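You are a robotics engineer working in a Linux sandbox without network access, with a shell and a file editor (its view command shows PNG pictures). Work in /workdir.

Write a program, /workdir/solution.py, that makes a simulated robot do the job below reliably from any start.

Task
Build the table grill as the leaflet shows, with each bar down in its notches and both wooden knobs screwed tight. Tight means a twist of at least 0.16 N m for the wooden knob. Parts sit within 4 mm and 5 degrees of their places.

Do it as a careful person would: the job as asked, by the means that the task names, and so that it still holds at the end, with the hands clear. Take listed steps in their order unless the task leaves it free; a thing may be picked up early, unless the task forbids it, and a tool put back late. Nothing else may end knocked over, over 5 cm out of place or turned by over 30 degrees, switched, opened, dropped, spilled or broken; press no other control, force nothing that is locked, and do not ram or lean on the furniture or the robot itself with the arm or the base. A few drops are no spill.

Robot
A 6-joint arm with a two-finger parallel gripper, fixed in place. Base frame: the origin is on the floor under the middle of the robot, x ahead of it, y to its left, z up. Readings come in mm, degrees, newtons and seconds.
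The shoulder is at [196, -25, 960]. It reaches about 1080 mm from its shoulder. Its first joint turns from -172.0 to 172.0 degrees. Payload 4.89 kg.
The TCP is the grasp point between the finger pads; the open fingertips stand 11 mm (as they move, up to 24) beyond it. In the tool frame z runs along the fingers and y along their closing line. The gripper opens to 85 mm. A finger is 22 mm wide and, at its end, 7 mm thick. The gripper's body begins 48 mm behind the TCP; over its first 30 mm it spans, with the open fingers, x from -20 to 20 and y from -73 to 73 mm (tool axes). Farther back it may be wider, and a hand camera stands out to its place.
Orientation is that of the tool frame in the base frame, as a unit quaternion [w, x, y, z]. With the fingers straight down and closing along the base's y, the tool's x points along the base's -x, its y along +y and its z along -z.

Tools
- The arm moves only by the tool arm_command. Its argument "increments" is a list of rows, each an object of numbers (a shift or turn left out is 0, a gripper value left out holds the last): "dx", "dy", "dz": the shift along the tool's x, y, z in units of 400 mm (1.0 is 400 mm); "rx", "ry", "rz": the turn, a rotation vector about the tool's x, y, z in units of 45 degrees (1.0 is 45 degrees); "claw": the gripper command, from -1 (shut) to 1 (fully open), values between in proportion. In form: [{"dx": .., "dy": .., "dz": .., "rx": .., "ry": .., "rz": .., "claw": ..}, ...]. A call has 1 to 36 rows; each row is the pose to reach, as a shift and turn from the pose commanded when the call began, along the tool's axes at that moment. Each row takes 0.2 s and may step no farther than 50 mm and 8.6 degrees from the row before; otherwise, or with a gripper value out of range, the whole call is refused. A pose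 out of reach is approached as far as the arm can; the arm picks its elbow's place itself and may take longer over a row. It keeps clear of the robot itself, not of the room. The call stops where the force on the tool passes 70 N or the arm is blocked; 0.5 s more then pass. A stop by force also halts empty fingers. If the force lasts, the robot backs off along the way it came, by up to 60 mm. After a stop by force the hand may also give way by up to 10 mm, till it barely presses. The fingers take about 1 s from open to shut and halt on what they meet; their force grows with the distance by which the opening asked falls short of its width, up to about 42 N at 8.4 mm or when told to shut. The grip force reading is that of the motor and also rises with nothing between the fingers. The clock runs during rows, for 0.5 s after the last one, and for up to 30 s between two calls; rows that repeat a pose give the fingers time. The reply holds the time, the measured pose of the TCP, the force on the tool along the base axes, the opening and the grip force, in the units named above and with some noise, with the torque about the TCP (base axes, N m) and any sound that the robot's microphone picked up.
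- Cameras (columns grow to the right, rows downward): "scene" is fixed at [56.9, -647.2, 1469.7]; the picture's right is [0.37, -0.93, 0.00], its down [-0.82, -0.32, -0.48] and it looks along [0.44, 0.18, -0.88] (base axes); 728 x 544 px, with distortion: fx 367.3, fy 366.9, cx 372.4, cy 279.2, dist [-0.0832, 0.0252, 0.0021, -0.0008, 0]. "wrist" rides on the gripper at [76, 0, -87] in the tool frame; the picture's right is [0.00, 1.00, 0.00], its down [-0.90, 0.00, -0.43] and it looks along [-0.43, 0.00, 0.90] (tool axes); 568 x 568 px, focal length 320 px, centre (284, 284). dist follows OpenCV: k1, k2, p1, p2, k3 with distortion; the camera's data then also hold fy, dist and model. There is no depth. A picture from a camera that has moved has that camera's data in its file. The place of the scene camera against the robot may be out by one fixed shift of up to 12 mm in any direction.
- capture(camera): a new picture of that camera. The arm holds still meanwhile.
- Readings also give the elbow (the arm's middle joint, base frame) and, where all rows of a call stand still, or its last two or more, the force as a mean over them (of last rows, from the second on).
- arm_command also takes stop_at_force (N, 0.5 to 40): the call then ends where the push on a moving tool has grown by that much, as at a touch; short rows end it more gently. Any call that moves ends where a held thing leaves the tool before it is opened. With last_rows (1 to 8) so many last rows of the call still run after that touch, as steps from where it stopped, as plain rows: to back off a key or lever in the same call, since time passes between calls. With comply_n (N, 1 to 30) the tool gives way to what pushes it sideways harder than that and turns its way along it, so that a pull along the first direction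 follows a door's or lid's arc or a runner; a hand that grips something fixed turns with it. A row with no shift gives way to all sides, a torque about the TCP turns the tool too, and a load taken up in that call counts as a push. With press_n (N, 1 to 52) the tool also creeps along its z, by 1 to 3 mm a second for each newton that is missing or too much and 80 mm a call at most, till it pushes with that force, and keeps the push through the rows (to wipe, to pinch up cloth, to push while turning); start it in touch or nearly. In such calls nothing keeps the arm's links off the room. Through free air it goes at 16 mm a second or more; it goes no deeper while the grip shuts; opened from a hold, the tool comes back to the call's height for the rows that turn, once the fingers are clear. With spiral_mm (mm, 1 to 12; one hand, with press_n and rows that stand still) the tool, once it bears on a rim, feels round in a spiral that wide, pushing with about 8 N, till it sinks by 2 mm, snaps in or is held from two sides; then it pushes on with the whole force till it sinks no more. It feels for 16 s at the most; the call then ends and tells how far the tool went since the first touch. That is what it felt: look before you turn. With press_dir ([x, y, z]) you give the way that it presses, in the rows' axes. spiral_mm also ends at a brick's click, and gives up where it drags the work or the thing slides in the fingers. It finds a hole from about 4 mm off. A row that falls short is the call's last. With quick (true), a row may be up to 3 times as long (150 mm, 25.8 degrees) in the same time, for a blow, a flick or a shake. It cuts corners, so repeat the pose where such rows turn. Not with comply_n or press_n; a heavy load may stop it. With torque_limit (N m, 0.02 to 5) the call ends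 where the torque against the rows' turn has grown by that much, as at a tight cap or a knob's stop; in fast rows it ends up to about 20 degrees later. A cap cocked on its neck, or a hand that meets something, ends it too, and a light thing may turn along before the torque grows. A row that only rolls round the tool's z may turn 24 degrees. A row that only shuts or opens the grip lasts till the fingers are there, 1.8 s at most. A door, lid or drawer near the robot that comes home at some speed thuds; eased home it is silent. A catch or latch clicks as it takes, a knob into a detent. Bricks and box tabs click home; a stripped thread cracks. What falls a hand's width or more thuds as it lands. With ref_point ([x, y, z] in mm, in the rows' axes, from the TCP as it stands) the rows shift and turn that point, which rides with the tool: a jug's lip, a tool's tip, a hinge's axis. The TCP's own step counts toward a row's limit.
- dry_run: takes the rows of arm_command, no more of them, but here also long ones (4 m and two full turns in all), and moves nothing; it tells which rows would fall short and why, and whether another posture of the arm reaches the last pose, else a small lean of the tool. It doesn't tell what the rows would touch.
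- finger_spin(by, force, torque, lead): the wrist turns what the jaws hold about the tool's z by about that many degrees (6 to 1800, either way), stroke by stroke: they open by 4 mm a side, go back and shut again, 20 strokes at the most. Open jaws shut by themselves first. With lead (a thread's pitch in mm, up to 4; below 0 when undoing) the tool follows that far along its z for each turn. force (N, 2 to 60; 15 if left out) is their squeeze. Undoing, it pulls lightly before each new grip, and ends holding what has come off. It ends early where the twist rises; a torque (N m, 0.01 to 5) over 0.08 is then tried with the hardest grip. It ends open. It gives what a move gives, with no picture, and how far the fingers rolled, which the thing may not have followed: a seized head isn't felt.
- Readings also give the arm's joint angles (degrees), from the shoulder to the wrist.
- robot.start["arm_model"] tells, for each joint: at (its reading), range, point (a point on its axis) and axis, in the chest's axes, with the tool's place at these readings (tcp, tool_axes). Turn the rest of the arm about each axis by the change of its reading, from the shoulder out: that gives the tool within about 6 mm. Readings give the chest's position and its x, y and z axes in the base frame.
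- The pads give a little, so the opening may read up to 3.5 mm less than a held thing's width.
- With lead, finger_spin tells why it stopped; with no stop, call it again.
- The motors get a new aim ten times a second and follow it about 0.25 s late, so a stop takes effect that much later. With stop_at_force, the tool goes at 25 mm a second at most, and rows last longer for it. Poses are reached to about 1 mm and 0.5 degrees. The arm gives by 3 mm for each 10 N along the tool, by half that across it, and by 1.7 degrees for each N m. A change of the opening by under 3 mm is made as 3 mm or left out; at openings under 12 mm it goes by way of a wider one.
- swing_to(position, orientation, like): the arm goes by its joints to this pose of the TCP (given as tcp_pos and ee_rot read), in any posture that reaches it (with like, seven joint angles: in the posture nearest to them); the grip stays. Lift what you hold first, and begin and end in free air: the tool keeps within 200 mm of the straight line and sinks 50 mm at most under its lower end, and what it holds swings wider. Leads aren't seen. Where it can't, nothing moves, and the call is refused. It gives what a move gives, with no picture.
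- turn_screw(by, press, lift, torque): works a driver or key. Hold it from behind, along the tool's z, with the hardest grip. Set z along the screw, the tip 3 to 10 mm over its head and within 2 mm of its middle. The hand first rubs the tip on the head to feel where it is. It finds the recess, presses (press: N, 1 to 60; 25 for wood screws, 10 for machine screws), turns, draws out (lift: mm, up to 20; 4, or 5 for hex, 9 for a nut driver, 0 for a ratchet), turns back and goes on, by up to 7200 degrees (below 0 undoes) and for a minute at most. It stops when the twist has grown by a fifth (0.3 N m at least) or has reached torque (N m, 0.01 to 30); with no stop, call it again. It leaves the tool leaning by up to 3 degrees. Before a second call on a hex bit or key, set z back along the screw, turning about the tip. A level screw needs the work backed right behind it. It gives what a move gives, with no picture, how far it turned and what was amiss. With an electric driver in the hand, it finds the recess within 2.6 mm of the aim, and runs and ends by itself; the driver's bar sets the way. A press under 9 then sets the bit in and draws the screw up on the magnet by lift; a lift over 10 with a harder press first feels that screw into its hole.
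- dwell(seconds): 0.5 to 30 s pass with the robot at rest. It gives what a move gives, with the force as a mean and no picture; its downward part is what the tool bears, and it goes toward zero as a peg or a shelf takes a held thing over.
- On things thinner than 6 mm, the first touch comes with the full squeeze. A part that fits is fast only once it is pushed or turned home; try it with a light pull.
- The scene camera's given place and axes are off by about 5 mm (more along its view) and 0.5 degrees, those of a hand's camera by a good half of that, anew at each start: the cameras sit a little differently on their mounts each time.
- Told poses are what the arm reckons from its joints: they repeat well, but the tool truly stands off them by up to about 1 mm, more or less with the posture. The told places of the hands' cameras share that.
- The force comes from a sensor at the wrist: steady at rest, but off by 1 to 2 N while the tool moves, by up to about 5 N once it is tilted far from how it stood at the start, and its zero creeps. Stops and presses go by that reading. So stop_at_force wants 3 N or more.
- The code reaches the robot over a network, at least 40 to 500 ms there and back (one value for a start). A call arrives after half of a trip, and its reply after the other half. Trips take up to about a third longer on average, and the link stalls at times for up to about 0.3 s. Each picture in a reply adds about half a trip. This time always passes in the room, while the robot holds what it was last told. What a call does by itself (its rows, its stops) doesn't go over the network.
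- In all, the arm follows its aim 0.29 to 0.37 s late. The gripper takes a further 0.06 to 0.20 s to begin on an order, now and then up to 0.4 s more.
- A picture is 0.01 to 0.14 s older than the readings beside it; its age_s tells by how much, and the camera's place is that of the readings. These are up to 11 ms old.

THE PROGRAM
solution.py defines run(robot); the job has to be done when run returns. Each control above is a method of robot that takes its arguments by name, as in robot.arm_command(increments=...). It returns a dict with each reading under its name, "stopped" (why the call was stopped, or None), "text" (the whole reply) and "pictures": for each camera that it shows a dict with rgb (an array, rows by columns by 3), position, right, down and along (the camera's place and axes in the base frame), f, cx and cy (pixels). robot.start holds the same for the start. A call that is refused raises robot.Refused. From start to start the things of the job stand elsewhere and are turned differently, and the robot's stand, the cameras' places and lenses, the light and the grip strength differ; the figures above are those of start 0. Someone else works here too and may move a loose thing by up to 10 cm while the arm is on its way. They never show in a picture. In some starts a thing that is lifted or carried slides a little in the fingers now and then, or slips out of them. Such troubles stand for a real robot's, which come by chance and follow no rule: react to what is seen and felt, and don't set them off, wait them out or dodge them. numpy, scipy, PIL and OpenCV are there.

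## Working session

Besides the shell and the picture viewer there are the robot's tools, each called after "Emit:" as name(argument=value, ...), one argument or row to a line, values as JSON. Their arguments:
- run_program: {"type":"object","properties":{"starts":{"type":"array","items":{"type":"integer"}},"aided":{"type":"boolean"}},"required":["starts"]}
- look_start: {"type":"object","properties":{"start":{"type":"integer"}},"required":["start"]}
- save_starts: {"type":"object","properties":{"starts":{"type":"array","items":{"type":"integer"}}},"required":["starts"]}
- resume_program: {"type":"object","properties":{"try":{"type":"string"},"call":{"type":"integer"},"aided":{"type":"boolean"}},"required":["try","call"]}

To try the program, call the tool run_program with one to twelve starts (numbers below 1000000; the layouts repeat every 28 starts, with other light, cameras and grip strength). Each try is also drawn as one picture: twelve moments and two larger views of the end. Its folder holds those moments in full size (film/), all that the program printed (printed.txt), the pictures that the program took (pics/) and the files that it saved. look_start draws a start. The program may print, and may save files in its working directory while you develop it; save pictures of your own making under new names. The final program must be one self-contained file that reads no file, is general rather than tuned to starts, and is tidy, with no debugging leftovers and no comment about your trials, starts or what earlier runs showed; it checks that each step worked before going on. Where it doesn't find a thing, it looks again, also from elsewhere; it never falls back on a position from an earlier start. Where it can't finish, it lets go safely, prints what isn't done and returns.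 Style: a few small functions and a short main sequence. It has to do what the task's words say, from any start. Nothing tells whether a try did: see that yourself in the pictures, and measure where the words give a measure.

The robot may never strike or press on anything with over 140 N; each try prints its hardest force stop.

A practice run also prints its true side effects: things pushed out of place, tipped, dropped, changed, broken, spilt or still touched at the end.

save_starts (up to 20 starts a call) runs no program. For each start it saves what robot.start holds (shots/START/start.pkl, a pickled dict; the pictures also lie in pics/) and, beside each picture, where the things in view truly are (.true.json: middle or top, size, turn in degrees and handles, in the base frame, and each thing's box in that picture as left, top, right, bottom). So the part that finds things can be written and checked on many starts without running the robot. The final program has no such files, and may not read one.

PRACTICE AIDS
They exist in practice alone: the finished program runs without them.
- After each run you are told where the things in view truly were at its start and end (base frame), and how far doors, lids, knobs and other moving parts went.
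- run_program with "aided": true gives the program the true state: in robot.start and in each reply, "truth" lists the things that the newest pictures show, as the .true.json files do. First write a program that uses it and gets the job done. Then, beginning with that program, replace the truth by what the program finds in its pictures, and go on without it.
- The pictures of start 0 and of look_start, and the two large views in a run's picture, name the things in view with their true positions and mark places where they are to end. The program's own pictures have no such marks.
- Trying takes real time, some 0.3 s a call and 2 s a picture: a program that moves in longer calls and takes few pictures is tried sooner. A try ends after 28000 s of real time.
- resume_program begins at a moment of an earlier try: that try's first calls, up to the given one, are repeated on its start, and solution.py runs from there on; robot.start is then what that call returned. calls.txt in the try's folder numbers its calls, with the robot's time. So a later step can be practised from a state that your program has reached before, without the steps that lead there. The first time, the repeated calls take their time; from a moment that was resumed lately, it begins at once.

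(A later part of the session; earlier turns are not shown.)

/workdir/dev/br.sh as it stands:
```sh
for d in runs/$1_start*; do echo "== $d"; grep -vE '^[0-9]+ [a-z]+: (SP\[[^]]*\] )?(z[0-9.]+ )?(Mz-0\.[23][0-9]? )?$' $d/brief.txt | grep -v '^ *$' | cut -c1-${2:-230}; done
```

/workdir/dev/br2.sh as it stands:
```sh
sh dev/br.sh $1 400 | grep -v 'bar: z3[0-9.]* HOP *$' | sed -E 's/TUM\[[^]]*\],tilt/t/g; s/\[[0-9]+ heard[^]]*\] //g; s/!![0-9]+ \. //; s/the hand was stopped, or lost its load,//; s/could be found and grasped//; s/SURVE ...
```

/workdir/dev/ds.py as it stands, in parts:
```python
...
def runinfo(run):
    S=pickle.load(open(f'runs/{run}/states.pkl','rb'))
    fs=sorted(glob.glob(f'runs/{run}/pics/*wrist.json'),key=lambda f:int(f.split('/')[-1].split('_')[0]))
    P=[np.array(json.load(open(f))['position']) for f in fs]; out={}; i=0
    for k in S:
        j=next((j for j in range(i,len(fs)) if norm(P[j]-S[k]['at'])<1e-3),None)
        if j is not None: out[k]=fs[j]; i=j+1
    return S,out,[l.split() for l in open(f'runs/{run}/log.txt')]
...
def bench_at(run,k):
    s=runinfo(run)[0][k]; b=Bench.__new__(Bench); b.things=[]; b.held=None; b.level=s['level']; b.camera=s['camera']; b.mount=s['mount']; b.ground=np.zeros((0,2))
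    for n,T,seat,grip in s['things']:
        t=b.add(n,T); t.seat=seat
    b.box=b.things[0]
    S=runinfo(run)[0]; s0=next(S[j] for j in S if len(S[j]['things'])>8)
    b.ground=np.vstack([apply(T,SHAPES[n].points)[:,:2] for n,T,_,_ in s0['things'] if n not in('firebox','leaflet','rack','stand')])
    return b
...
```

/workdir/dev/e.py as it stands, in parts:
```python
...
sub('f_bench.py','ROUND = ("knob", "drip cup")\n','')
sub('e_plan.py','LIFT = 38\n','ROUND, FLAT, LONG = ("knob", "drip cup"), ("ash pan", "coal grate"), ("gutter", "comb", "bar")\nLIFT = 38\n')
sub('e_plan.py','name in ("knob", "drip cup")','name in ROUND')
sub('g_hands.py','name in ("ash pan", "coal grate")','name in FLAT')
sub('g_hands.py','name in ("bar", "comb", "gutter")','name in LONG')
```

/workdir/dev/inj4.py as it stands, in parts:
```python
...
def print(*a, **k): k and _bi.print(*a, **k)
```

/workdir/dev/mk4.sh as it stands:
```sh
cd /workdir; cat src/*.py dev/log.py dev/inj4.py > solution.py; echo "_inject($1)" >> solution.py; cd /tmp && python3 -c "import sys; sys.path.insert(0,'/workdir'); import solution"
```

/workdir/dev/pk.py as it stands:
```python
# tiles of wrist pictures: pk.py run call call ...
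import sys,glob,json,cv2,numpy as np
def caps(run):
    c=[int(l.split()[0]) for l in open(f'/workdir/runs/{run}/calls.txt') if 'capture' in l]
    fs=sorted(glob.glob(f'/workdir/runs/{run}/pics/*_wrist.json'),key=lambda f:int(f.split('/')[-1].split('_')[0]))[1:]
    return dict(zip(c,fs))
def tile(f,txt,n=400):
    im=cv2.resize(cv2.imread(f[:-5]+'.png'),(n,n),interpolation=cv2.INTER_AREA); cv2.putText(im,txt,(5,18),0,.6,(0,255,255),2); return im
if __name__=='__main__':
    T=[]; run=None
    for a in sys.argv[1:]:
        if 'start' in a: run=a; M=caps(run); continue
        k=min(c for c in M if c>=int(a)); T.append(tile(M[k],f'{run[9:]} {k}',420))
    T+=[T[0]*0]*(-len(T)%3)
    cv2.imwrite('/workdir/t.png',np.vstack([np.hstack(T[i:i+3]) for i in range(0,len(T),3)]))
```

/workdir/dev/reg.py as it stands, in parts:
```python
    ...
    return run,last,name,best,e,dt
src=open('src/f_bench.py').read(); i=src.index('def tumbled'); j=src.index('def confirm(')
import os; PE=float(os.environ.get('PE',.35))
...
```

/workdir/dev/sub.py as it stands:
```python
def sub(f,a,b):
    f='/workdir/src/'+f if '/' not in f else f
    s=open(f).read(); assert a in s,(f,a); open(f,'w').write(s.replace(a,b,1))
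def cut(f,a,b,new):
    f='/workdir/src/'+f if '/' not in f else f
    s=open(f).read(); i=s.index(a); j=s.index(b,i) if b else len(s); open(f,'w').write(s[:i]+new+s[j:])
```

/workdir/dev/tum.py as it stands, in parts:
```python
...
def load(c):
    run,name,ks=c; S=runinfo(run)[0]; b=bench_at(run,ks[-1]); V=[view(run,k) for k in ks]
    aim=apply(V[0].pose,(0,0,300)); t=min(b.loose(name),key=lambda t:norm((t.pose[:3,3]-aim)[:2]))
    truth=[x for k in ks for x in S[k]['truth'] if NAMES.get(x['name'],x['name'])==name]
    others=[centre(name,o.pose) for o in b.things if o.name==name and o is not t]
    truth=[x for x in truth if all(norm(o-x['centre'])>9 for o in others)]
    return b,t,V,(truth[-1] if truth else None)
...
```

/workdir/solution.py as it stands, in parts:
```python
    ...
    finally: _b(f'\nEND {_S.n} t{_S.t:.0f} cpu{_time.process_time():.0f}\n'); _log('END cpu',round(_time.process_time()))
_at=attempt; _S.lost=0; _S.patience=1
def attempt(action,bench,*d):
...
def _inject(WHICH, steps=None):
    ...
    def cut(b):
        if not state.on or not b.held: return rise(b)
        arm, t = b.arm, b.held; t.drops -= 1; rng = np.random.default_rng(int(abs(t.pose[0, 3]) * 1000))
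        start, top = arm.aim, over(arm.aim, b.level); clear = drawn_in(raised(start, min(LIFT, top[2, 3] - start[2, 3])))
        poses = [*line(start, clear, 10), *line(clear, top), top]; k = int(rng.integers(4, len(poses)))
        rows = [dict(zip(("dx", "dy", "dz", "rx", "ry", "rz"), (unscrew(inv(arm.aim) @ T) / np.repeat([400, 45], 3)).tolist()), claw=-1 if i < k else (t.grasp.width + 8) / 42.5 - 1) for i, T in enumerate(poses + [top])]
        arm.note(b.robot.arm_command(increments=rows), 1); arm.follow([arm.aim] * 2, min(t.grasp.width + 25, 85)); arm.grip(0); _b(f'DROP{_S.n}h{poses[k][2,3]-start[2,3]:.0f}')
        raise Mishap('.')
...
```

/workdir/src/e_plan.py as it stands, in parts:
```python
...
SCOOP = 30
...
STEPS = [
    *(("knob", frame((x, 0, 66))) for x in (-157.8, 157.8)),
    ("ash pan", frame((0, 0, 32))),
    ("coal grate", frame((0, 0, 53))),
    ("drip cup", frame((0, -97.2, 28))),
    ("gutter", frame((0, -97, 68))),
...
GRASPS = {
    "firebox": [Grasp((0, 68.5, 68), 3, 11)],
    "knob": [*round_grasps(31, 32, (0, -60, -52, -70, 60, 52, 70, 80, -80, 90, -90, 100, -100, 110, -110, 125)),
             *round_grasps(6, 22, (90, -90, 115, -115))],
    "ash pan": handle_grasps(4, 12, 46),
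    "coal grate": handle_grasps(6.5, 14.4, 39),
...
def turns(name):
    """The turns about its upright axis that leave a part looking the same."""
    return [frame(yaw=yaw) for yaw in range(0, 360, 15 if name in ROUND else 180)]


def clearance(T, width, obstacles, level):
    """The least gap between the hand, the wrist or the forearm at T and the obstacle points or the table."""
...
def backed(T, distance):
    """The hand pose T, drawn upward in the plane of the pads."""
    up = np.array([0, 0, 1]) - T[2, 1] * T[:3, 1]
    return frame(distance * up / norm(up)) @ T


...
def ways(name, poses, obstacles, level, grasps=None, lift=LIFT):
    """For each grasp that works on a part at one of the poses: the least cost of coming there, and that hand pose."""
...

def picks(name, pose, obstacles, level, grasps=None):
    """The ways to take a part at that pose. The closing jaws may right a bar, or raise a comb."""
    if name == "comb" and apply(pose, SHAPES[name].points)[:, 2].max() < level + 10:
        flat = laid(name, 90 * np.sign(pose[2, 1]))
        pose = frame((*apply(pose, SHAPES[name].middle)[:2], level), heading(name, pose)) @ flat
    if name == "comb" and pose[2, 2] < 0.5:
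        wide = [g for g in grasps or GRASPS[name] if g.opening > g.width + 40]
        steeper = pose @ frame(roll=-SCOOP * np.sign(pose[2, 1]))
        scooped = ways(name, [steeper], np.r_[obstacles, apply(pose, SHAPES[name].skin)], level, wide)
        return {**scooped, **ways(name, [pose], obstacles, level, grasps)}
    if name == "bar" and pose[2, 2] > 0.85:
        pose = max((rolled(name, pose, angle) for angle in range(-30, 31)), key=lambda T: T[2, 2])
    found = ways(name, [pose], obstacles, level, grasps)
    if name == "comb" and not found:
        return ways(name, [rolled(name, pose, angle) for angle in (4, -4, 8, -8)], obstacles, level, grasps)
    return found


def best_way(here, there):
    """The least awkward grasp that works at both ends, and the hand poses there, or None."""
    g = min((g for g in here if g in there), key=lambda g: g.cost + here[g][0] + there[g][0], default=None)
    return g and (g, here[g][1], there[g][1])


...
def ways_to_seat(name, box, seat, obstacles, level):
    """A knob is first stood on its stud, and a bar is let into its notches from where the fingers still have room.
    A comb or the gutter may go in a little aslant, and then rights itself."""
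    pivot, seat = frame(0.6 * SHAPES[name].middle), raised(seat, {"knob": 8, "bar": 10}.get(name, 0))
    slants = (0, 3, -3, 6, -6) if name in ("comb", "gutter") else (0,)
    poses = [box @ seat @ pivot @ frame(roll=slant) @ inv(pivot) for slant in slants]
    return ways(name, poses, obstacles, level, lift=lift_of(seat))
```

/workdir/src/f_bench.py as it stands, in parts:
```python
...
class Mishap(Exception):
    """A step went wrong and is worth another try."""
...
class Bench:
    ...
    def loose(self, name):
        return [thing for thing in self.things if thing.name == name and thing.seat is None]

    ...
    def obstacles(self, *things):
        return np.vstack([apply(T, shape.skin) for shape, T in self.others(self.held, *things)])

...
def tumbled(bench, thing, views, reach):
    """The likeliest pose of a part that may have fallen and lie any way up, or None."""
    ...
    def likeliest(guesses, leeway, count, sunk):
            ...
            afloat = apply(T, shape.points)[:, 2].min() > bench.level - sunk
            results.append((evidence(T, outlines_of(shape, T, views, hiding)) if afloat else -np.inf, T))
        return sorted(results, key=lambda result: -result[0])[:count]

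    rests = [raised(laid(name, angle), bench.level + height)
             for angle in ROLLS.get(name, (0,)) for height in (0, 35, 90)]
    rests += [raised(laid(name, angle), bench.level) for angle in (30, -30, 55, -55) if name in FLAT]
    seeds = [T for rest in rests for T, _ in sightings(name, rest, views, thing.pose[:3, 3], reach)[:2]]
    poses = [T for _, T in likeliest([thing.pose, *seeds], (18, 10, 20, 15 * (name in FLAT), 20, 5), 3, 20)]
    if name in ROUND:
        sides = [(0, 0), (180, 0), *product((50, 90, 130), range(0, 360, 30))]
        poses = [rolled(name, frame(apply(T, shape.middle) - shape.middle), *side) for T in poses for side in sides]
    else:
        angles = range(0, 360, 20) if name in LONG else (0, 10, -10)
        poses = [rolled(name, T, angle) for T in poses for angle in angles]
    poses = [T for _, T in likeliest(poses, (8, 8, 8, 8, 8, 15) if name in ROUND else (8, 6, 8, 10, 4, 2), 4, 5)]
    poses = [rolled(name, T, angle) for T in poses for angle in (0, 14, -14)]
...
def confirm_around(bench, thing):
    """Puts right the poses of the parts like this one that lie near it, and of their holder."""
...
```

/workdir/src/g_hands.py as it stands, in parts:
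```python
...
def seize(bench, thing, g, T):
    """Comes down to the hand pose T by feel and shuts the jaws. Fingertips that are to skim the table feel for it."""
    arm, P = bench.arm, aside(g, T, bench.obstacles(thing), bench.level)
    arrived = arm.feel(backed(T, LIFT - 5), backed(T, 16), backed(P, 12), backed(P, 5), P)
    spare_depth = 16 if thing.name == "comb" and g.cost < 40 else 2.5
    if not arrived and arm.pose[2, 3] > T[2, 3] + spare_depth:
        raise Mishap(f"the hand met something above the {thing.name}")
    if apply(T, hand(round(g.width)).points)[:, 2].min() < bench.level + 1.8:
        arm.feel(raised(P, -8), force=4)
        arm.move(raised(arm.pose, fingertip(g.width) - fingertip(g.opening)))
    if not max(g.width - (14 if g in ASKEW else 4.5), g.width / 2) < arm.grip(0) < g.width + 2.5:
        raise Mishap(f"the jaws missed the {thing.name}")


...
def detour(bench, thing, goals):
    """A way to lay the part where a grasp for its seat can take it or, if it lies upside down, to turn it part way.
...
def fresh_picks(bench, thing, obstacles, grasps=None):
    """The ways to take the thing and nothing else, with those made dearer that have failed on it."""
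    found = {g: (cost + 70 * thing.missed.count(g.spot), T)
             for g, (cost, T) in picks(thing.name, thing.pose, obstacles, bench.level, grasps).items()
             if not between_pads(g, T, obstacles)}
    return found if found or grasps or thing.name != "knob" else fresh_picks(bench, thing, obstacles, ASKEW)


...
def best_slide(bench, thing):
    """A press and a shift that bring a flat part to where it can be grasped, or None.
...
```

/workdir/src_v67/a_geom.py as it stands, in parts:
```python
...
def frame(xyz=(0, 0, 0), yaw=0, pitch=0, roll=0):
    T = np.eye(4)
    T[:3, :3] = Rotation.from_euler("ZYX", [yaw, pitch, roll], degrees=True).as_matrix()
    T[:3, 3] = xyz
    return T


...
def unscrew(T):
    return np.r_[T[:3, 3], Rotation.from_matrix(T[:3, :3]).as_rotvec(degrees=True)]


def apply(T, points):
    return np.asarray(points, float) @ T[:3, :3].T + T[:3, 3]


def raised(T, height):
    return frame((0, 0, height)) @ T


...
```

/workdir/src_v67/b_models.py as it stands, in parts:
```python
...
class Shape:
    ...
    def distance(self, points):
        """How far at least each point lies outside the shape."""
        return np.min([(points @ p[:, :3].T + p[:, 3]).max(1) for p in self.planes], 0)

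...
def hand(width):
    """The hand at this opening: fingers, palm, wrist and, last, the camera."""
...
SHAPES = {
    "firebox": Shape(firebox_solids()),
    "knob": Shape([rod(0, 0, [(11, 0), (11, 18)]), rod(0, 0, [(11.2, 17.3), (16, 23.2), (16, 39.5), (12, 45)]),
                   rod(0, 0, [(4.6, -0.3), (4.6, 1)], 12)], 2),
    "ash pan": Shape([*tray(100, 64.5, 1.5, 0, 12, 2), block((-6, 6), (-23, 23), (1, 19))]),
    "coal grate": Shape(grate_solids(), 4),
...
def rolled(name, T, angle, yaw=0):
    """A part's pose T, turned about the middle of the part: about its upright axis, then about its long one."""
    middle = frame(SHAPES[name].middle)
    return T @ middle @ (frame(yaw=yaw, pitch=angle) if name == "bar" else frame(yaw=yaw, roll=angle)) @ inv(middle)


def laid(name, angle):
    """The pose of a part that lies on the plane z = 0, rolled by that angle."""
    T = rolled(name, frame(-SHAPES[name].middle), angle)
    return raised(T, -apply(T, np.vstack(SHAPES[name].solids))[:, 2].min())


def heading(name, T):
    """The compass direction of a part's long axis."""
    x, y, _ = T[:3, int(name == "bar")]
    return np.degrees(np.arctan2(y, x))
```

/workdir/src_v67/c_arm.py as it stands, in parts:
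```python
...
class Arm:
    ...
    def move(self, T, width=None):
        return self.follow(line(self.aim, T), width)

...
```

```bash
cd /workdir; export OMP_NUM_THREADS=1 OPENBLAS_NUM_THREADS=1; python - <<'E'
import sys; sys.path.insert(0,'dev')
from sub import *
sub('f_bench.py','''    poses = [T for _, T in likeliest([thing.pose, *seeds], (18''','''    seeds += [thing.pose @ frame(roll=angle) for angle in (8, -8, 33, -33, 55, -55, 90, -90) if name == "comb"]
    poses = [T for _, T in likeliest([thing.pose, *seeds], (18''')
E
python dev/cb4.py
```

```text
MISS 64/11:366 [90, 90] E40  | MISS 65/13:310 [27, 0] E-7  | MISS 69/7:46 [7, 34] E44 
ok E: ['228', '99', '212', '123', '95', '241', '272', '227', '66', '333', '255', '261', '76', '96', '395', '247', '76', '151', '89', '141', '259', '156', '108']
Counter({'ok': 23, 'MISS': 3}) cpu mean 24
```

```bash
cd /workdir; export OMP_NUM_THREADS=1 OPENBLAS_NUM_THREADS=1; cat > dev/cb5.py <<'E'
from tum import *
import collections
def plan(b,thing,seat):
    name=thing.name; ob=b.obstacles(thing); starts=fresh_picks(b,thing,ob); goals=ways_to_seat(name,b.box.pose,seat,ob,b.level)
    d=best_way(starts,goals)
    f=lambda g:f'w{g.opening:.0f}x{g.spot[0]:.0f}'
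    if d: return 'D'+f(d[0])
    w=detour(b,thing,list(goals))
    if w: return 'd'+f(w[0])
    if thing.pose[2,3]<b.level+25 and best_slide(b,thing): return 'haul'
    return f'NONE{len(starts)}'
STATES={'a_keel':(-90,59),'a_teeth':(90,59),'b64':(64,41),'b116':(116,41),'b70':(70,52),'c':(90,0),'c_off':(90,12),'d56':(56,-13),'d124':(124,-13)}
def state(b,st,roll,y,side,dx):
    T=st.pose@frame(yaw=90-90*side)@frame((dx,y,60),roll=roll)@frame(-SHAPES['comb'].middle); sk=apply(st.pose,st.shape.skin)
    while apply(T,SHAPES['comb'].points)[:,2].min()>b.level+.3 and st.shape.distance(apply(inv(st.pose)@T,SHAPES['comb'].skin)).min()>.2: T=raised(T,-.4)
    return T
def job(a):
    run,key=a; S=runinfo(run)[0]; k=next(k for k in S if sum(t[2] is not None for t in S[k]['things'])==7 and not any(t[3] is not None for t in S[k]['things']))
    b=bench_at(run,k); t=b.loose('comb')[0]; st=b.loose('stand')[0]; out=[]
    for side in (1,-1):
        t.pose=state(b,st,*STATES[key],side,5); out.append(plan(b,t,STEPS[7][1]))
    return key,out
if __name__=='__main__':
    from multiprocessing import Pool
    runs=[d[5:] for d in sorted(glob.glob('runs/058_start*'))][:4]
    keys=sys.argv[1:] or STATES
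    R=collections.defaultdict(list)
    for k,o in Pool(2).map(job,[(r,k) for k in keys for r in runs],1): R[k]+=o
    for k in R: print(k,*R[k])
E
time python dev/cb5.py
```

```text
multiprocessing.pool.RemoteTraceback: 
"""
Traceback (most recent call last):
  File "/workdir/dev/cb5.py", line 18, in job
    run,key=a; S=runinfo(run)[0]; k=next(k for k in S if sum(t[2] is not None for t in S[k]['things'])==7 and not any(t[3] is not None for t in S[k]['things']))
                 ~~~~~~~^^^^^
  File "/workdir/dev/ds.py", line 7, in runinfo
    S=pickle.load(open(f'runs/{run}/states.pkl','rb'))
                  ~~~~^^^^^^^^^^^^^^^^^^^^^^^^^^^^^^^
FileNotFoundError: [Errno 2] No such file or directory: 'runs/058_start1038/states.pkl'
"""

The above exception was the direct cause of the following exception:

Traceback (most recent call last):
  File "/workdir/dev/cb5.py", line 28, in <module>
    for k,o in Pool(2).map(job,[(r,k) for k in keys for r in runs],1): R[k]+=o
               ~~~~~~~~~~~^^^^^^^^^^^^^^^^^^^^^^^^^^^^^^^^^^^^^^^^^^^
FileNotFoundError: [Errno 2] No such file or directory: 'runs/058_start1038/states.pkl'

real	0m1.037s
user	0m0.837s
sys	0m0.192s
```

```bash
cd /workdir; export OMP_NUM_THREADS=1 OPENBLAS_NUM_THREADS=1; sed -i "s#runs=\[d\[5:\] for d in sorted(glob.glob('runs/058_start\*'))\]\[:4\]#runs=[d[5:-11] for d in sorted(glob.glob('runs/054_start*/states.pkl'))][:4]#" dev/cb5.py; time python dev/cb5.py 2>&1 | tail -12
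```

```text
Traceback (most recent call last):
  File "/workdir/dev/cb5.py", line 28, in <module>
    for k,o in Pool(2).map(job,[(r,k) for k in keys for r in runs],1): R[k]+=o
        ^^^
TypeError: cannot unpack non-iterable NoneType object
real	0m57.193s
user	1m41.125s
sys	0m0.196s
```

```bash
cd /workdir; export OMP_NUM_THREADS=1 OPENBLAS_NUM_THREADS=1; python - <<'E'
s=open('dev/cb5.py').read()
s=s.replace("runs=[d[5:-11] for d in sorted(glob.glob('runs/054_start*/states.pkl'))][:4]","runs=[r for r in (d[5:-11] for d in sorted(glob.glob('runs/054_start*/states.pkl'))) if any(sum(t[2] is not None for t in s['things'])==7 for s in runinfo(r)[0].values())][:4]")
open('dev/cb5.py','w').write(s)
E
time python dev/cb5.py 2>&1 | tail -12
```

```text
a_keel dw56x95 dw56x95
a_teeth dw56x95 dw56x95
b64 dw54x95 dw54x95
b116 dw56x95 dw56x95
b70 dw55x95 dw55x-95
c dw61x0 dw61x0
c_off dw61x0 dw61x0
d56 dw54x95 Dw14x0
d124 dw56x95 dw61x0
real	0m58.290s
user	1m42.834s
sys	0m0.198s
```

```bash
cd /workdir; export OMP_NUM_THREADS=1 OPENBLAS_NUM_THREADS=1; cat > dev/cb6.py <<'E'
from cb5 import *
b,t,V,tr=load(('069_start2','comb',(281,283,285))); t.views=V; confirm_around(b,t); t.pose=tumbled(b,t,V,330); st=b.loose('stand')[0]
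print(tr,unscrew(inv(st.pose)@t.pose@frame(t.shape.middle)),apply(t.pose,t.shape.points)[:,2].min()-b.level, unscrew(inv(b.box.pose)@t.pose)[:3]); ob=b.obstacles(t)
print(plan(b,t,STEPS[7][1]))
for g in GRASPS['comb']:
    if g.cost>=100 and g.width>30:
        for turn in turns('comb'):
            T=t.pose@turn@g.pose
            if T[2,2]<-.995: print(round(g.spot[0]),round(g.width),[round(clearance(T@frame((0,y,0)),g.opening,ob,b.level),1) for y in (0,3.5,-3.5)],round(apply(T,hand(round(g.width)).points)[:,2].min()-b.level,1),end=' | ')
E
python dev/cb6.py; cd dev; python pk.py 069_start2 281 283 285
```

```text
{'name': 'notched comb', 'centre': [733.0, 46.0, 763.0], 'size': [252.0, 4.0, 51.0], 'yaw': -92.0, 'tilt': 64, 'foot_top_z': [750.0, 776.0]} [  0.9 -42.2  12.4 -64.2  -0.1  -0.1] -0.719012630578618 [   4.8 -149.4    1.5]
NONE0
0 48 [np.float64(-3.0), np.float64(-2.0), np.float64(-0.8)] -0.0 | 0 48 [np.float64(-3.0), np.float64(-0.8), np.float64(-2.0)] -0.0 | 38 48 [np.float64(-3.1), np.float64(-1.5), np.float64(-0.8)] -0.1 | 38 48 [np.float64(-3.1), np.float64(-0.8), np.float64(-1.5)] -0.1 | -38 48 [np.float64(-3.0), np.float64(-2.3), np.float64(-0.8)] 0.1 | -38 48 [np.float64(-3.0), np.float64(-0.8), np.float64(-2.3)] 0.1 | 95 44 [np.float64(-8.6), np.float64(-11.9), np.float64(-5.3)] -0.1 | 95 44 [np.float64(-8.6), np.float64(-5.3), np.float64(-11.9)] -0.1 | -95 44 [np.float64(-6.9), np.float64(-6.9), np.float64(-6.9)] 0.3 | -95 44 [np.float64(-6.9), np.float64(-6.9), np.float64(-6.9)] 0.3 | 
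```

View /workdir/t.png

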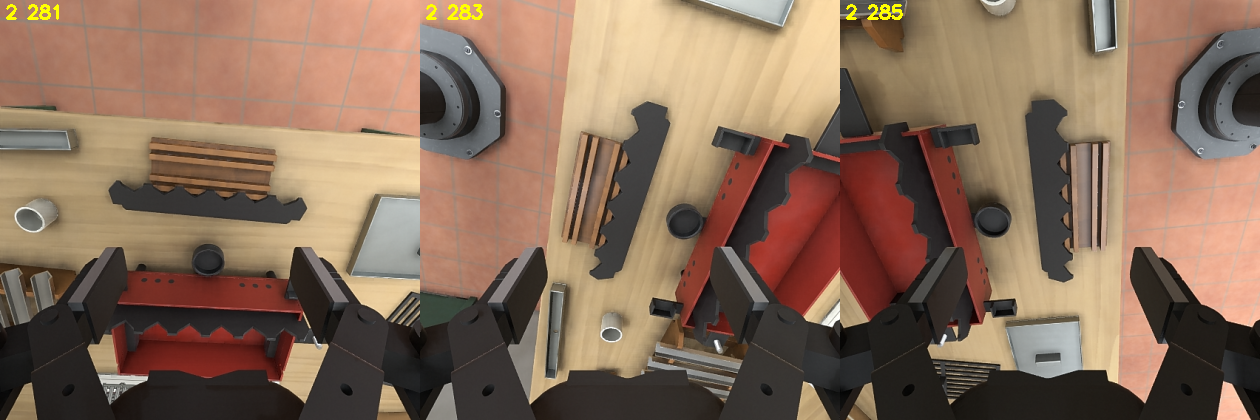

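```bash
cd /workdir; export OMP_NUM_THREADS=1 OPENBLAS_NUM_THREADS=1; python - <<'E'
import sys; sys.path.insert(0,'dev')
from sub import *
cut('e_plan.py','def picks(','def best_way','''def comb_picks(pose, obstacles, level, grasps):
    """The ways to take a comb: by its faces, which the closing jaws may raise, or by its edges,
    with the fingertips reaching below it where there is room."""
    def at(poses, grasps, points=obstacles):
        return ways("comb", poses, points, level, grasps)

    shape, side = SHAPES["comb"], np.sign(pose[2, 1])
    if apply(pose, shape.points)[:, 2].max() < level + 10:
        pose = frame((*apply(pose, shape.middle)[:2], level), heading("comb", pose)) @ laid("comb", 90 * side)
    faces, edges = [g for g in grasps if g.width < 10], [g for g in grasps if g.width > 10]
    found = at([pose], faces) or at([rolled("comb", pose, angle) for angle in (4, -4, 8, -8)], faces)
    if pose[2, 2] < 0.5:
        wide, points = [g for g in faces if g.opening > 40], np.r_[obstacles, apply(pose, shape.skin)]
        found = {**at([pose @ frame(roll=-SCOOP * side)], wide, points), **found}
    if pose[2, 2] < 0.75:
        sunk = raised(pose, -min(apply(pose, shape.points)[:, 2].min() - level, 4.5))
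        found.update(at([sunk], edges) or at([pose], edges))
    return found


def picks(name, pose, obstacles, level, grasps=None):
    """The ways to take a part at that pose. The closing jaws may right a bar."""
    if name == "comb":
        return comb_picks(pose, obstacles, level, grasps or GRASPS[name])
    if name == "bar" and pose[2, 2] > 0.85:
        pose = max((rolled(name, pose, angle) for angle in range(-30, 31)), key=lambda T: T[2, 2])
    return ways(name, [pose], obstacles, level, grasps)


''')
sub('g_hands.py','''    spare_depth = 16 if thing.name == "comb" and g.cost < 40 else 2.5
    if not arrived and arm.pose[2, 3] > T[2, 3] + spare_depth:
        raise Mishap(f"the hand met something above the {thing.name}")
''','''    if not arrived and (short := arm.pose[2, 3] - T[2, 3]) > 2.5:
        if thing.name != "comb" or g.cost >= 40 or short > 13:
            raise Mishap(f"the hand met something above the {thing.name}")
        arm.move(backed(arm.pose, 4.5))  # Enough of a comb stands out above another that leans on it.
''')
s=open('dev/cb5.py').read()
s=s.replace("sum(t[2] is not None for t in S[k]['things'])==7","sum(t[2] is not None and t[0]=='comb' for t in S[k]['things'])==1")
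i=s.index('    runs=[r for'); j=s.index('\n',i)
s=s[:i]+"    runs=['069_start3','069_start5','069_start9','068_start0']"+s[j:]
open('dev/cb5.py','w').write(s)
E
time python dev/cb5.py 2>&1 | tail -12
```

```text
a_keel dw56x95 dw56x-95 dw56x95 dw56x95 dw56x95 dw56x95 dw56x-95 dw56x-95
a_teeth dw56x95 dw56x95 dw56x95 dw56x-95 dw56x95 dw56x-95 dw56x95 dw56x95
b64 dw54x95 dw54x95 dw54x95 dw54x-95 dw54x95 dw54x-95 dw54x95 dw54x95
b116 dw56x95 dw56x95 dw56x95 dw56x-95 dw56x95 dw56x-95 dw56x95 dw56x95
b70 dw55x95 dw55x95 dw55x95 dw55x-95 dw55x95 dw55x-95 dw55x95 dw55x95
c dw56x95 dw56x95 dw56x95 dw56x95 dw56x95 dw56x95 dw56x95 dw56x95
c_off dw56x95 dw56x95 dw56x95 dw56x95 dw56x95 dw56x-95 dw56x95 dw56x95
d56 dw54x95 Dw14x0 dw54x95 Dw14x0 dw54x95 Dw14x0 dw55x95 Dw14x0
d124 dw56x95 dw56x95 dw56x95 dw56x95 dw56x95 dw56x95 dw56x-95 dw56x95
real	4m24.108s
user	8m27.649s
sys	0m0.261s
```

```bash
cd /workdir && sh dev/mk4.sh '{"comb":[0,1]},[6,7]' && sed -i 's/k = int(rng.integers(4, len(poses)))/k = len(poses) - 2/; s/^_S.patience=1$/_S.patience=2/' solution.py; grep -n 'k = len(poses) - 2' solution.py | cut -c1-40
```

```text
1727:        poses = [*line(start, clear
```

Emit:
run_program(
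  starts=[11,2,7,12,13,14,15,16],
  aided=true,
)

```text
start 11: the program ran to its end; ended at 560 s after 175 calls; force stops 0; side effects: grill comb0 on the floor; picture: runs/070_start11/film.png
truly, at the start (base frame, mm): grill firebox middle [829.0, 157.0, 793.0], turned -89.0 degrees; ash pan middle [698.0, 515.0, 759.0], turned -85.0 degrees; coal grate middle [915.0, 489.0, 760.0], turned 64.0 degrees; notched comb middle [652.0, 55.0, 781.0], turned -79.0 degrees; notched comb middle [689.0, 62.0, 781.0], turned -79.0 degrees; grill bar middle [919.0, -91.0, 791.0], turned -105.0 degrees; grill bar middle [909.0, -128.0, 791.0], turned -105.0 degrees; grill bar middle [898.0, -164.0, 791.0], turned -105.0 degrees; grill bar middle [888.0, -201.0, 791.0], turned -105.0 degrees; grill bar middle [878.0, -237.0, 791.0], turned -105.0 degrees; grill bar middle [868.0, -274.0, 791.0], turned -105.0 degrees; drip cup middle [736.0, -193.0, 765.0], turned 169.0 degrees; fat gutter middle [629.0, -209.0, 759.0], turned 93.0 degrees; wooden knob middle [855.0, -361.0, 766.0], turned -159.0 degrees
truly, at the end (base frame, mm): grill firebox middle [829.0, 157.0, 793.0], turned -89.0 degrees; ash pan middle [698.0, 515.0, 759.0], turned -85.0 degrees; coal grate middle [915.0, 489.0, 760.0], turned 64.0 degrees; notched comb middle [316.0, -114.0, 2.0], turned -138.0 degrees; notched comb middle [804.0, 156.0, 834.0], turned 91.0 degrees; grill bar middle [919.0, -91.0, 791.0], turned -105.0 degrees; grill bar middle [909.0, -128.0, 791.0], turned -105.0 degrees; grill bar middle [898.0, -164.0, 791.0], turned -105.0 degrees; grill bar middle [888.0, -201.0, 791.0], turned -105.0 degrees; grill bar middle [878.0, -237.0, 791.0], turned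 -105.0 degrees; grill bar middle [868.0, -274.0, 791.0], turned -105.0 degrees; drip cup middle [736.0, -193.0, 765.0], turned 169.0 degrees; fat gutter middle [629.0, -209.0, 759.0], turned 93.0 degrees; wooden knob middle [976.0, 126.0, 766.0], turned -175.0 degrees; wooden knob middle [855.0, -361.0, 766.0], turned -159.0 degrees

start 2: the program ran to its end; ended at 488 s after 160 calls; force stops 0; side effects: grill comb0 on the floor; picture: runs/070_start2/film.png
truly, at the start (base frame, mm): grill firebox middle [880.0, 50.0, 793.0], turned -90.0 degrees; ash pan middle [772.0, 366.0, 759.0], turned 90.0 degrees; coal grate middle [995.0, 420.0, 760.0], turned -14.0 degrees; notched comb middle [685.0, 45.0, 781.0], turned -94.0 degrees; notched comb middle [723.0, 43.0, 781.0], turned -94.0 degrees; grill bar middle [931.0, -174.0, 791.0], turned -94.0 degrees; grill bar middle [928.0, -212.0, 791.0], turned -94.0 degrees; grill bar middle [926.0, -250.0, 791.0], turned -94.0 degrees; grill bar middle [924.0, -288.0, 791.0], turned -94.0 degrees; grill bar middle [921.0, -326.0, 791.0], turned -94.0 degrees; grill bar middle [919.0, -363.0, 791.0], turned -94.0 degrees; drip cup middle [762.0, -178.0, 765.0], turned 147.0 degrees; fat gutter middle [669.0, -231.0, 759.0], turned -87.0 degrees; wooden knob middle [780.0, -328.0, 766.0], turned 27.0 degrees; wooden knob middle [804.0, -458.0, 766.0], turned -60.0 degrees
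truly, at the end (base frame, mm): grill firebox middle [881.0, 50.0, 793.0], turned -90.0 degrees; ash pan middle [772.0, 366.0, 759.0], turned 90.0 degrees; coal grate middle [995.0, 420.0, 760.0], turned -14.0 degrees; notched comb middle [451.0, -135.0, 25.0], turned 65.0 degrees; notched comb middle [855.0, 50.0, 834.0], turned -90.0 degrees; grill bar middle [931.0, -174.0, 791.0], turned -94.0 degrees; grill bar middle [928.0, -212.0, 791.0], turned -94.0 degrees; grill bar middle [926.0, -250.0, 791.0], turned -94.0 degrees; grill bar middle [924.0, -288.0, 791.0], turned -94.0 degrees; grill bar middle [921.0, -326.0, 791.0], turned -94.0 degrees; grill bar middle [919.0, -363.0, 791.0], turned -94.0 degrees; drip cup middle [762.0, -178.0, 765.0], turned 147.0 degrees; fat gutter middle [669.0, -231.0, 759.0], turned -87.0 degrees; wooden knob middle [780.0, -328.0, 766.0], turned 27.0 degrees; wooden knob middle [804.0, -458.0, 766.0], turned -60.0 degrees; comb stand middle [704.0, 44.0, 758.0], turned -94.0 degrees

start 7: the program ran to its end; ended at 802 s after 201 calls; force stops 0; side effects: none; picture: runs/070_start7/film.png
truly, at the start (base frame, mm): grill firebox middle [908.0, 142.0, 793.0], turned -90.0 degrees; ash pan middle [724.0, 469.0, 759.0], turned -89.0 degrees; coal grate middle [936.0, 462.0, 760.0], turned -90.0 degrees; notched comb middle [723.0, 153.0, 781.0], turned -90.0 degrees; notched comb middle [761.0, 154.0, 781.0], turned -90.0 degrees; grill bar middle [945.0, -85.0, 791.0], turned -90.0 degrees; grill bar middle [945.0, -123.0, 791.0], turned -90.0 degrees; grill bar middle [945.0, -161.0, 791.0], turned -90.0 degrees; grill bar middle [945.0, -199.0, 791.0], turned -90.0 degrees; grill bar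 middle [945.0, -237.0, 791.0], turned -90.0 degrees; grill bar middle [945.0, -275.0, 791.0], turned -90.0 degrees; drip cup middle [775.0, -80.0, 765.0], turned -85.0 degrees; fat gutter middle [693.0, -169.0, 759.0], turned -90.0 degrees; wooden knob middle [772.0, -235.0, 766.0], turned -2.0 degrees; wooden knob middle [699.0, -13.0, 766.0], turned -67.0 degrees
truly, at the end (base frame, mm): grill firebox middle [910.0, 141.0, 793.0], turned -91.0 degrees; ash pan middle [724.0, 469.0, 759.0], turned -89.0 degrees; coal grate middle [936.0, 462.0, 760.0], turned -90.0 degrees; notched comb middle [884.0, 141.0, 834.0], turned -91.0 degrees; notched comb middle [860.0, -181.0, 805.0], turned 90.0 degrees; grill bar middle [945.0, -85.0, 791.0], turned -90.0 degrees; grill bar middle [945.0, -123.0, 791.0], turned -90.0 degrees; grill bar middle [945.0, -161.0, 791.0], turned -90.0 degrees; grill bar middle [945.0, -199.0, 791.0], turned -90.0 degrees; grill bar middle [945.0, -237.0, 791.0], turned -90.0 degrees; grill bar middle [945.0, -275.0, 791.0], turned -90.0 degrees; drip cup middle [775.0, -80.0, 765.0], turned -85.0 degrees; fat gutter middle [693.0, -169.0, 759.0], turned -90.0 degrees; wooden knob middle [772.0, -235.0, 766.0], turned -2.0 degrees; wooden knob middle [699.0, -13.0, 766.0], turned -67.0 degrees; bar rack middle [945.0, -180.0, 775.0], turned -90.0 degrees

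start 12: the program ran to its end; ended at 431 s after 127 calls; force stops 0; side effects: grill comb0 on the floor; picture: runs/070_start12/film.png
truly, at the start (base frame, mm): grill firebox middle [715.0, 209.0, 793.0], turned -87.0 degrees; ash pan middle [603.0, 598.0, 759.0], turned 102.0 degrees; coal grate middle [864.0, 537.0, 760.0], turned 157.0 degrees; notched comb middle [522.0, 154.0, 781.0], turned -87.0 degrees; notched comb middle [560.0, 155.0, 781.0], turned -87.0 degrees; grill bar middle [840.0, -72.0, 791.0], turned -94.0 degrees; grill bar middle [837.0, -110.0, 791.0], turned -94.0 degrees; grill bar middle [834.0, -148.0, 791.0], turned -94.0 degrees; grill bar middle [831.0, -186.0, 791.0], turned -94.0 degrees; grill bar middle [829.0, -224.0, 791.0], turned -94.0 degrees; grill bar middle [826.0, -262.0, 791.0], turned -94.0 degrees; drip cup middle [863.0, 119.0, 765.0], turned 139.0 degrees; fat gutter middle [527.0, -126.0, 759.0], turned -83.0 degrees; wooden knob middle [683.0, -105.0, 766.0], turned -37.0 degrees; wooden knob middle [654.0, -226.0, 766.0], turned -126.0 degrees; comb stand middle [541.0, 154.0, 758.0], turned -87.0 degrees
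truly, at the end (base frame, mm): grill firebox middle [715.0, 209.0, 793.0], turned -87.0 degrees; ash pan middle [603.0, 598.0, 759.0], turned 102.0 degrees; coal grate middle [864.0, 537.0, 760.0], turned 157.0 degrees; notched comb middle [376.0, 139.0, 2.0], turned -132.0 degrees; notched comb middle [690.0, 208.0, 834.0], turned 93.0 degrees; grill bar middle [840.0, -72.0, 791.0], turned -94.0 degrees; grill bar middle [837.0, -110.0, 791.0], turned -94.0 degrees; grill bar middle [834.0, -148.0, 791.0], turned -94.0 degrees; grill bar middle [831.0, -186.0, 791.0], turned -94.0 degrees; grill bar middle [829.0, -224.0, 791.0], turned -94.0 degrees; grill bar middle [826.0, -262.0, 791.0], turned -94.0 degrees; drip cup middle [863.0, 119.0, 765.0], turned 139.0 degrees; fat gutter middle [527.0, -126.0, 759.0], turned -83.0 degrees; wooden knob middle [683.0, -105.0, 766.0], turned -37.0 degrees; wooden knob middle [654.0, -226.0, 766.0], turned -126.0 degrees; bar rack middle [833.0, -167.0, 775.0], turned -94.0 degrees

start 13: the program ran to its end; ended at 317 s after 96 calls; force stops 0; side effects: none; picture: runs/070_start13/film.png
truly, at the start (base frame, mm): grill firebox middle [787.0, 74.0, 793.0], turned -100.0 degrees; ash pan middle [641.0, 425.0, 759.0], turned 82.0 degrees; coal grate middle [960.0, 416.0, 760.0], turned -97.0 degrees; notched comb middle [544.0, 107.0, 781.0], turned -105.0 degrees; notched comb middle [580.0, 97.0, 781.0], turned -105.0 degrees; grill bar middle [833.0, -179.0, 791.0], turned -94.0 degrees; grill bar middle [830.0, -217.0, 791.0], turned -94.0 degrees; grill bar middle [828.0, -255.0, 791.0], turned -94.0 degrees; grill bar middle [825.0, -293.0, 791.0], turned -94.0 degrees; grill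 bar middle [823.0, -330.0, 791.0], turned -94.0 degrees; grill bar middle [820.0, -368.0, 791.0], turned -94.0 degrees; drip cup middle [672.0, -182.0, 765.0], turned 74.0 degrees; fat gutter middle [525.0, -162.0, 759.0], turned -92.0 degrees; wooden knob middle [687.0, -403.0, 766.0], turned -89.0 degrees; wooden knob middle [639.0, -255.0, 766.0], turned -26.0 degrees; comb stand middle [562.0, 102.0, 758.0], turned -105.0 degrees
truly, at the end (base frame, mm): grill firebox middle [787.0, 74.0, 793.0], turned -100.0 degrees; ash pan middle [641.0, 425.0, 759.0], turned 82.0 degrees; coal grate middle [960.0, 416.0, 760.0], turned -97.0 degrees; notched comb middle [861.0, 61.0, 839.0], turned -100.0 degrees; notched comb middle [762.0, 79.0, 834.0], turned -100.0 degrees; grill bar middle [833.0, -179.0, 791.0], turned -94.0 degrees; grill bar middle [830.0, -217.0, 791.0], turned -94.0 degrees; grill bar middle [828.0, -255.0, 791.0], turned -94.0 degrees; grill bar middle [825.0, -293.0, 791.0], turned -94.0 degrees; grill bar middle [823.0, -330.0, 791.0], turned -94.0 degrees; grill bar middle [820.0, -368.0, 791.0], turned -94.0 degrees; drip cup middle [672.0, -182.0, 765.0], turned 74.0 degrees; fat gutter middle [525.0, -162.0, 759.0], turned -92.0 degrees; wooden knob middle [687.0, -403.0, 766.0], turned -89.0 degrees; wooden knob middle [639.0, -255.0, 766.0], turned -26.0 degrees; comb stand middle [559.0, 100.0, 758.0], turned -105.0 degrees

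start 14: the program ran to its end; ended at 966 s after 246 calls; force stops 0; side effects: none; picture: runs/070_start14/film.png
truly, at the start (base frame, mm): grill firebox middle [887.0, 190.0, 793.0], turned -80.0 degrees; ash pan middle [732.0, 504.0, 759.0], turned -77.0 degrees; coal grate middle [974.0, 528.0, 760.0], turned -14.0 degrees; notched comb middle [660.0, 186.0, 781.0], turned -104.0 degrees; notched comb middle [696.0, 176.0, 781.0], turned -104.0 degrees; grill bar middle [869.0, -99.0, 791.0], turned -90.0 degrees; grill bar middle [870.0, -137.0, 791.0], turned -90.0 degrees; grill bar middle [870.0, -175.0, 791.0], turned -90.0 degrees; grill bar middle [870.0, -213.0, 791.0], turned -90.0 degrees; grill bar middle [870.0, -251.0, 791.0], turned -90.0 degrees; grill bar middle [870.0, -289.0, 791.0], turned -90.0 degrees; drip cup middle [701.0, -34.0, 765.0], turned -123.0 degrees; fat gutter middle [636.0, -230.0, 759.0], turned -99.0 degrees; wooden knob middle [705.0, -181.0, 766.0], turned 69.0 degrees; wooden knob middle [711.0, -288.0, 766.0], turned 166.0 degrees; comb stand middle [678.0, 181.0, 758.0], turned -104.0 degrees
truly, at the end (base frame, mm): grill firebox middle [880.0, 186.0, 793.0], turned -85.0 degrees; ash pan middle [732.0, 504.0, 759.0], turned -77.0 degrees; coal grate middle [974.0, 528.0, 760.0], turned -14.0 degrees; notched comb middle [955.0, 193.0, 839.0], turned 95.0 degrees; notched comb middle [855.0, 184.0, 834.0], turned -85.0 degrees; grill bar middle [887.0, -92.0, 798.0], turned -97.0 degrees; grill bar middle [887.0, -128.0, 798.0], turned -100.0 degrees; grill bar middle [872.0, -174.0, 791.0], turned -90.0 degrees; grill bar middle [872.0, -212.0, 791.0], turned -90.0 degrees; grill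 bar middle [871.0, -250.0, 791.0], turned -90.0 degrees; grill bar middle [871.0, -288.0, 791.0], turned -90.0 degrees; drip cup middle [691.0, -25.0, 765.0], turned -114.0 degrees; fat gutter middle [636.0, -230.0, 759.0], turned -99.0 degrees; wooden knob middle [677.0, -172.0, 766.0], turned 156.0 degrees; wooden knob middle [700.0, -299.0, 765.0], turned -124.0 degrees; comb stand middle [676.0, 182.0, 758.0], turned -104.0 degrees

start 15: the program ran to its end; ended at 688 s after 203 calls; force stops 0; side effects: grill comb0 on the floor; picture: runs/070_start15/film.png
truly, at the start (base frame, mm): grill firebox middle [759.0, 44.0, 793.0], turned -90.0 degrees; ash pan middle [671.0, 370.0, 759.0], turned -76.0 degrees; coal grate middle [889.0, 375.0, 760.0], turned 76.0 degrees; notched comb middle [582.0, 104.0, 781.0], turned -81.0 degrees; notched comb middle [620.0, 111.0, 781.0], turned -81.0 degrees; grill bar middle [818.0, -191.0, 791.0], turned -94.0 degrees; grill bar middle [816.0, -228.0, 791.0], turned -94.0 degrees; grill bar middle [813.0, -266.0, 791.0], turned -94.0 degrees; grill bar middle [811.0, -304.0, 791.0], turned -94.0 degrees; grill bar middle [808.0, -342.0, 791.0], turned -94.0 degrees; grill bar middle [805.0, -380.0, 791.0], turned -94.0 degrees; fat gutter middle [669.0, -290.0, 759.0], turned -84.0 degrees; wooden knob middle [855.0, -458.0, 766.0], turned 141.0 degrees; wooden knob middle [588.0, -183.0, 766.0], turned 99.0 degrees; comb stand middle [601.0, 108.0, 758.0], turned -81.0 degrees
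truly, at the end (base frame, mm): grill firebox middle [760.0, 43.0, 793.0], turned -92.0 degrees; ash pan middle [671.0, 370.0, 759.0], turned -76.0 degrees; coal grate middle [889.0, 375.0, 760.0], turned 76.0 degrees; notched comb middle [303.0, -73.0, 2.0], turned -148.0 degrees; notched comb middle [734.0, 44.0, 834.0], turned -91.0 degrees; grill bar middle [818.0, -191.0, 791.0], turned -94.0 degrees; grill bar middle [816.0, -228.0, 791.0], turned -94.0 degrees; grill bar middle [813.0, -266.0, 791.0], turned -94.0 degrees; grill bar middle [811.0, -304.0, 791.0], turned -94.0 degrees; grill bar middle [808.0, -342.0, 791.0], turned -94.0 degrees; grill bar middle [806.0, -380.0, 791.0], turned -94.0 degrees; drip cup middle [912.0, -45.0, 765.0], turned 116.0 degrees; fat gutter middle [669.0, -290.0, 759.0], turned -84.0 degrees; wooden knob middle [855.0, -458.0, 766.0], turned 141.0 degrees; wooden knob middle [588.0, -183.0, 766.0], turned 99.0 degrees; leaflet middle [1108.0, 87.0, 883.0], turned -90.0 degrees

start 16: the program ran to its end; ended at 233 s after 68 calls; force stops 0; side effects: none; picture: runs/070_start16/film.png
truly, at the start (base frame, mm): grill firebox middle [930.0, 167.0, 793.0], turned -85.0 degrees; ash pan middle [741.0, 457.0, 759.0], turned -90.0 degrees; coal grate middle [960.0, 488.0, 760.0], turned 25.0 degrees; notched comb middle [735.0, 158.0, 781.0], turned -76.0 degrees; notched comb middle [771.0, 167.0, 781.0], turned -76.0 degrees; grill bar middle [908.0, -82.0, 791.0], turned -92.0 degrees; grill bar middle [907.0, -120.0, 791.0], turned -92.0 degrees; grill bar middle [906.0, -158.0, 791.0], turned -92.0 degrees; grill bar middle [905.0, -196.0, 791.0], turned -92.0 degrees; grill bar middle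 [904.0, -234.0, 791.0], turned -92.0 degrees; grill bar middle [903.0, -272.0, 791.0], turned -92.0 degrees; drip cup middle [675.0, -125.0, 765.0], turned -34.0 degrees; fat gutter middle [1003.0, -403.0, 759.0], turned -3.0 degrees; wooden knob middle [709.0, -55.0, 766.0], turned -152.0 degrees; wooden knob middle [713.0, -241.0, 766.0], turned -135.0 degrees
truly, at the end (base frame, mm): grill firebox middle [930.0, 167.0, 793.0], turned -85.0 degrees; ash pan middle [741.0, 457.0, 759.0], turned -90.0 degrees; coal grate middle [960.0, 488.0, 760.0], turned 25.0 degrees; notched comb middle [735.0, 157.0, 781.0], turned -76.0 degrees; notched comb middle [905.0, 165.0, 834.0], turned -85.0 degrees; grill bar middle [908.0, -82.0, 791.0], turned -92.0 degrees; grill bar middle [907.0, -120.0, 791.0], turned -92.0 degrees; grill bar middle [906.0, -158.0, 791.0], turned -92.0 degrees; grill bar middle [905.0, -196.0, 791.0], turned -92.0 degrees; grill bar middle [904.0, -234.0, 791.0], turned -92.0 degrees; grill bar middle [903.0, -272.0, 791.0], turned -92.0 degrees; drip cup middle [675.0, -125.0, 765.0], turned -34.0 degrees; fat gutter middle [1003.0, -403.0, 759.0], turned -3.0 degrees; wooden knob middle [709.0, -55.0, 766.0], turned -152.0 degrees; wooden knob middle [713.0, -241.0, 766.0], turned -135.0 degrees; comb stand middle [753.0, 162.0, 758.0], turned -76.0 degrees
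```

```bash
cd /workdir && sh dev/br2.sh 070 | sed 's/the hand met something above the/MET/g; s/in row [0-9]*: the held thing left the too/LEFT/g; s/TUM unseen SEEK TUM TUM/LOST/g' | cut -c1-800; grep -h -B3 -A3 'w 4[3-9]\.' runs/070_start11/log.txt | cut -c1-140 | head -20; tail -8 runs/070_start16/log.txt | cut -c1-150
```

```text
/070_start11| |28 comb: DROP39h139 |39 comb: t7/7 z58.7 |63 comb: DROP74h139 |74 comb: t90/93 DETOUR COST148 [89 LEFT 584,154,885] !!89  as it rose |89 comb: LOST !!132 no comb  |132 comb: LOST !!175 no comb  ABORT |END 175 t560 cpu273|
/070_start12| |28 comb: DROP39h139 |39 comb: t0/1 z58.6 |64 comb: DROP75h139 |75 comb: TUM unseen SEEK TUM t0/134 t0/46 DETOUR !!124 no comb  |124 comb: DETOUR !!127 no comb  ABORT |END 127 t431 cpu287|
/070_start13| |28 comb: DROP39h139 |39 comb: t7/7 z59.1 |62 comb: DROP73h139 |73 comb: t0/1 z64.1 |END 96 t317 cpu131|
/070_start14| |28 comb: DROP39h139 |39 comb: t54/54 DETOUR COST100 DROP56h123 |56 comb: t90/90 DETOUR t90/93 DETOUR COST148 SETDOWN z54.3 |80 comb: t90/88 COST90 T(1,-1,13;-0) SLID70/84(0,0,9,0,1,0) SP[-4.2,0.0,-4.0] z55.6 |105 comb: DETOUR COST148 [116 LEFT 595,100,884] !!116  as it rose |116 comb: t90/88 DETOUR COST100 SETDOWN z54.7 |137 comb: t90/90 COST90 [150 LEFT 762,-194,945] !!150  as it rose |150 comb: t33/32 DETOUR HAUL |163 comb: t90/87 DETOUR HAUL |178 comb: t90/92 DETOUR COST119 SETDOWN z55.5 |201 comb: t93/91 COST90 T(4,-1,13;3) SP[-2.7,-5.2,-2.2] SITS72/74 T(2,-1,12;-0) SLID72/87(1,0,8,0,0,0) T(3,-1,15;0) SLID74/86(0,0,2,0,0,0) SP[1.9,2.4,-0.4] z63.6 |END 246 t966 cpu436|
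/070_start15| |28 comb: DROP39h139 |39 comb: t54/54 DETOUR COST100 DROP56h123 |56 comb: t90/93 DETOUR t90/91 DETOUR COST148 SETDOWN z54.2 |81 comb: t90/90 COST90 T(-1,-1,12;-0) SLID71/83(0,0,7,0,1,0) SP[1.3,0.8,-1.4] z57.8 |106 comb: DETOUR COST148 [117 LEFT 562,5,885] !!117  as it rose |117 comb: LOST !!160 no comb  |160 comb: LOST !!203 no comb  ABORT |END 203 t688 cpu374|
/070_start16| |28 comb: DROP39h139 |39 comb: t7/8 z58.4 |62 comb: DETOUR !!65 no comb  |65 comb: DETOUR !!68 no comb  ABORT |END 68 t232 cpu115|
/070_start2| |28 comb: DROP39h140 |39 comb: t0/1 z58.3 |63 comb: DROP74h140 |74 comb: LOST !!117 no comb  |117 comb: LOST !!160 no comb  ABORT |END 160 t488 cpu249|
/070_start7| |28 comb: DROP39h139 |39 comb: t110/111 DETOUR DROP56h139 |56 comb: t0/1 z59.6 |79 comb: DETOUR HAUL |88 comb: t90/92 DETOUR HAUL |103 comb: t90/91 DETOUR COST148 [121 LEFT 782,324,896] !!121  as it rose |121 comb: t90/91 DETOUR COST119 [135 LEFT 788,303,946] !!135  as it rose |135 comb: t90/90 DETOUR COST100 [151 LEFT 807,310,943] !!151  as it rose |151 comb: t90/89 DETOUR COST100 SETDOWN z54.9 |173 comb: t90/88 DETOUR COST90 SETDOWN z60.6 |191 comb: t90/90 DETOUR !!198 no comb  |198 comb: DETOUR !!201 no comb  ABORT |END 201 t801 cpu375|
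 84  295   fit comb 4 4 0.66 [ 0.  -0.1  0.1 -0.   0.   0. ]  true[-1.2  0.5 -0.1] tilt90
 85  300     arm_co stop_a=5 [584.5 154.1 772.5] F [-0.3 -0.4 -0.2] Mz 0.03 w 56.1 
 86  301     arm_co stop_a=4 [584.7 154.2 769.5] F [-0.8 -0.2 -0.2] Mz 0.02 w 56.1 row 5: the force on the tool 
 88  305     arm_co [584.7 154.3 771.3] F [-0.8 -1.  -0.2] Mz 0.02 w 45.3 
 89  307     arm_co [584.1 154.  884.7] F [-0.2 -0.3 -0.8] Mz 0.03 w 7.5 row 7: the held thing left th heard: thud
 89  307 !! MISHAP take the hand was stopped, or lost its load, as it rose
 89  307 build_in comb 
 65  216 detour comb goals 0 found False cpu1
 65  216 !! MISHAP build_in no comb could be found and grasped
 65  216 build_in comb 
 68  232   fit comb 1 10 0.64 [ 0.  0. -0. -0.  0. -0.] hand true[-1.3 -1.1 -1.2] tilt0
 68  232   fit stand 1 18 0.81 [-0.   0.1 -0.  -0.   0.   0. ] hand 
 68  232 sight comb True true[-1.3 -1.1 -1.2] tilt0 cpu0
 68  232 detour comb goals 0 found False cpu1
 68  232 !! MISHAP build_in no comb could be found and grasped
```

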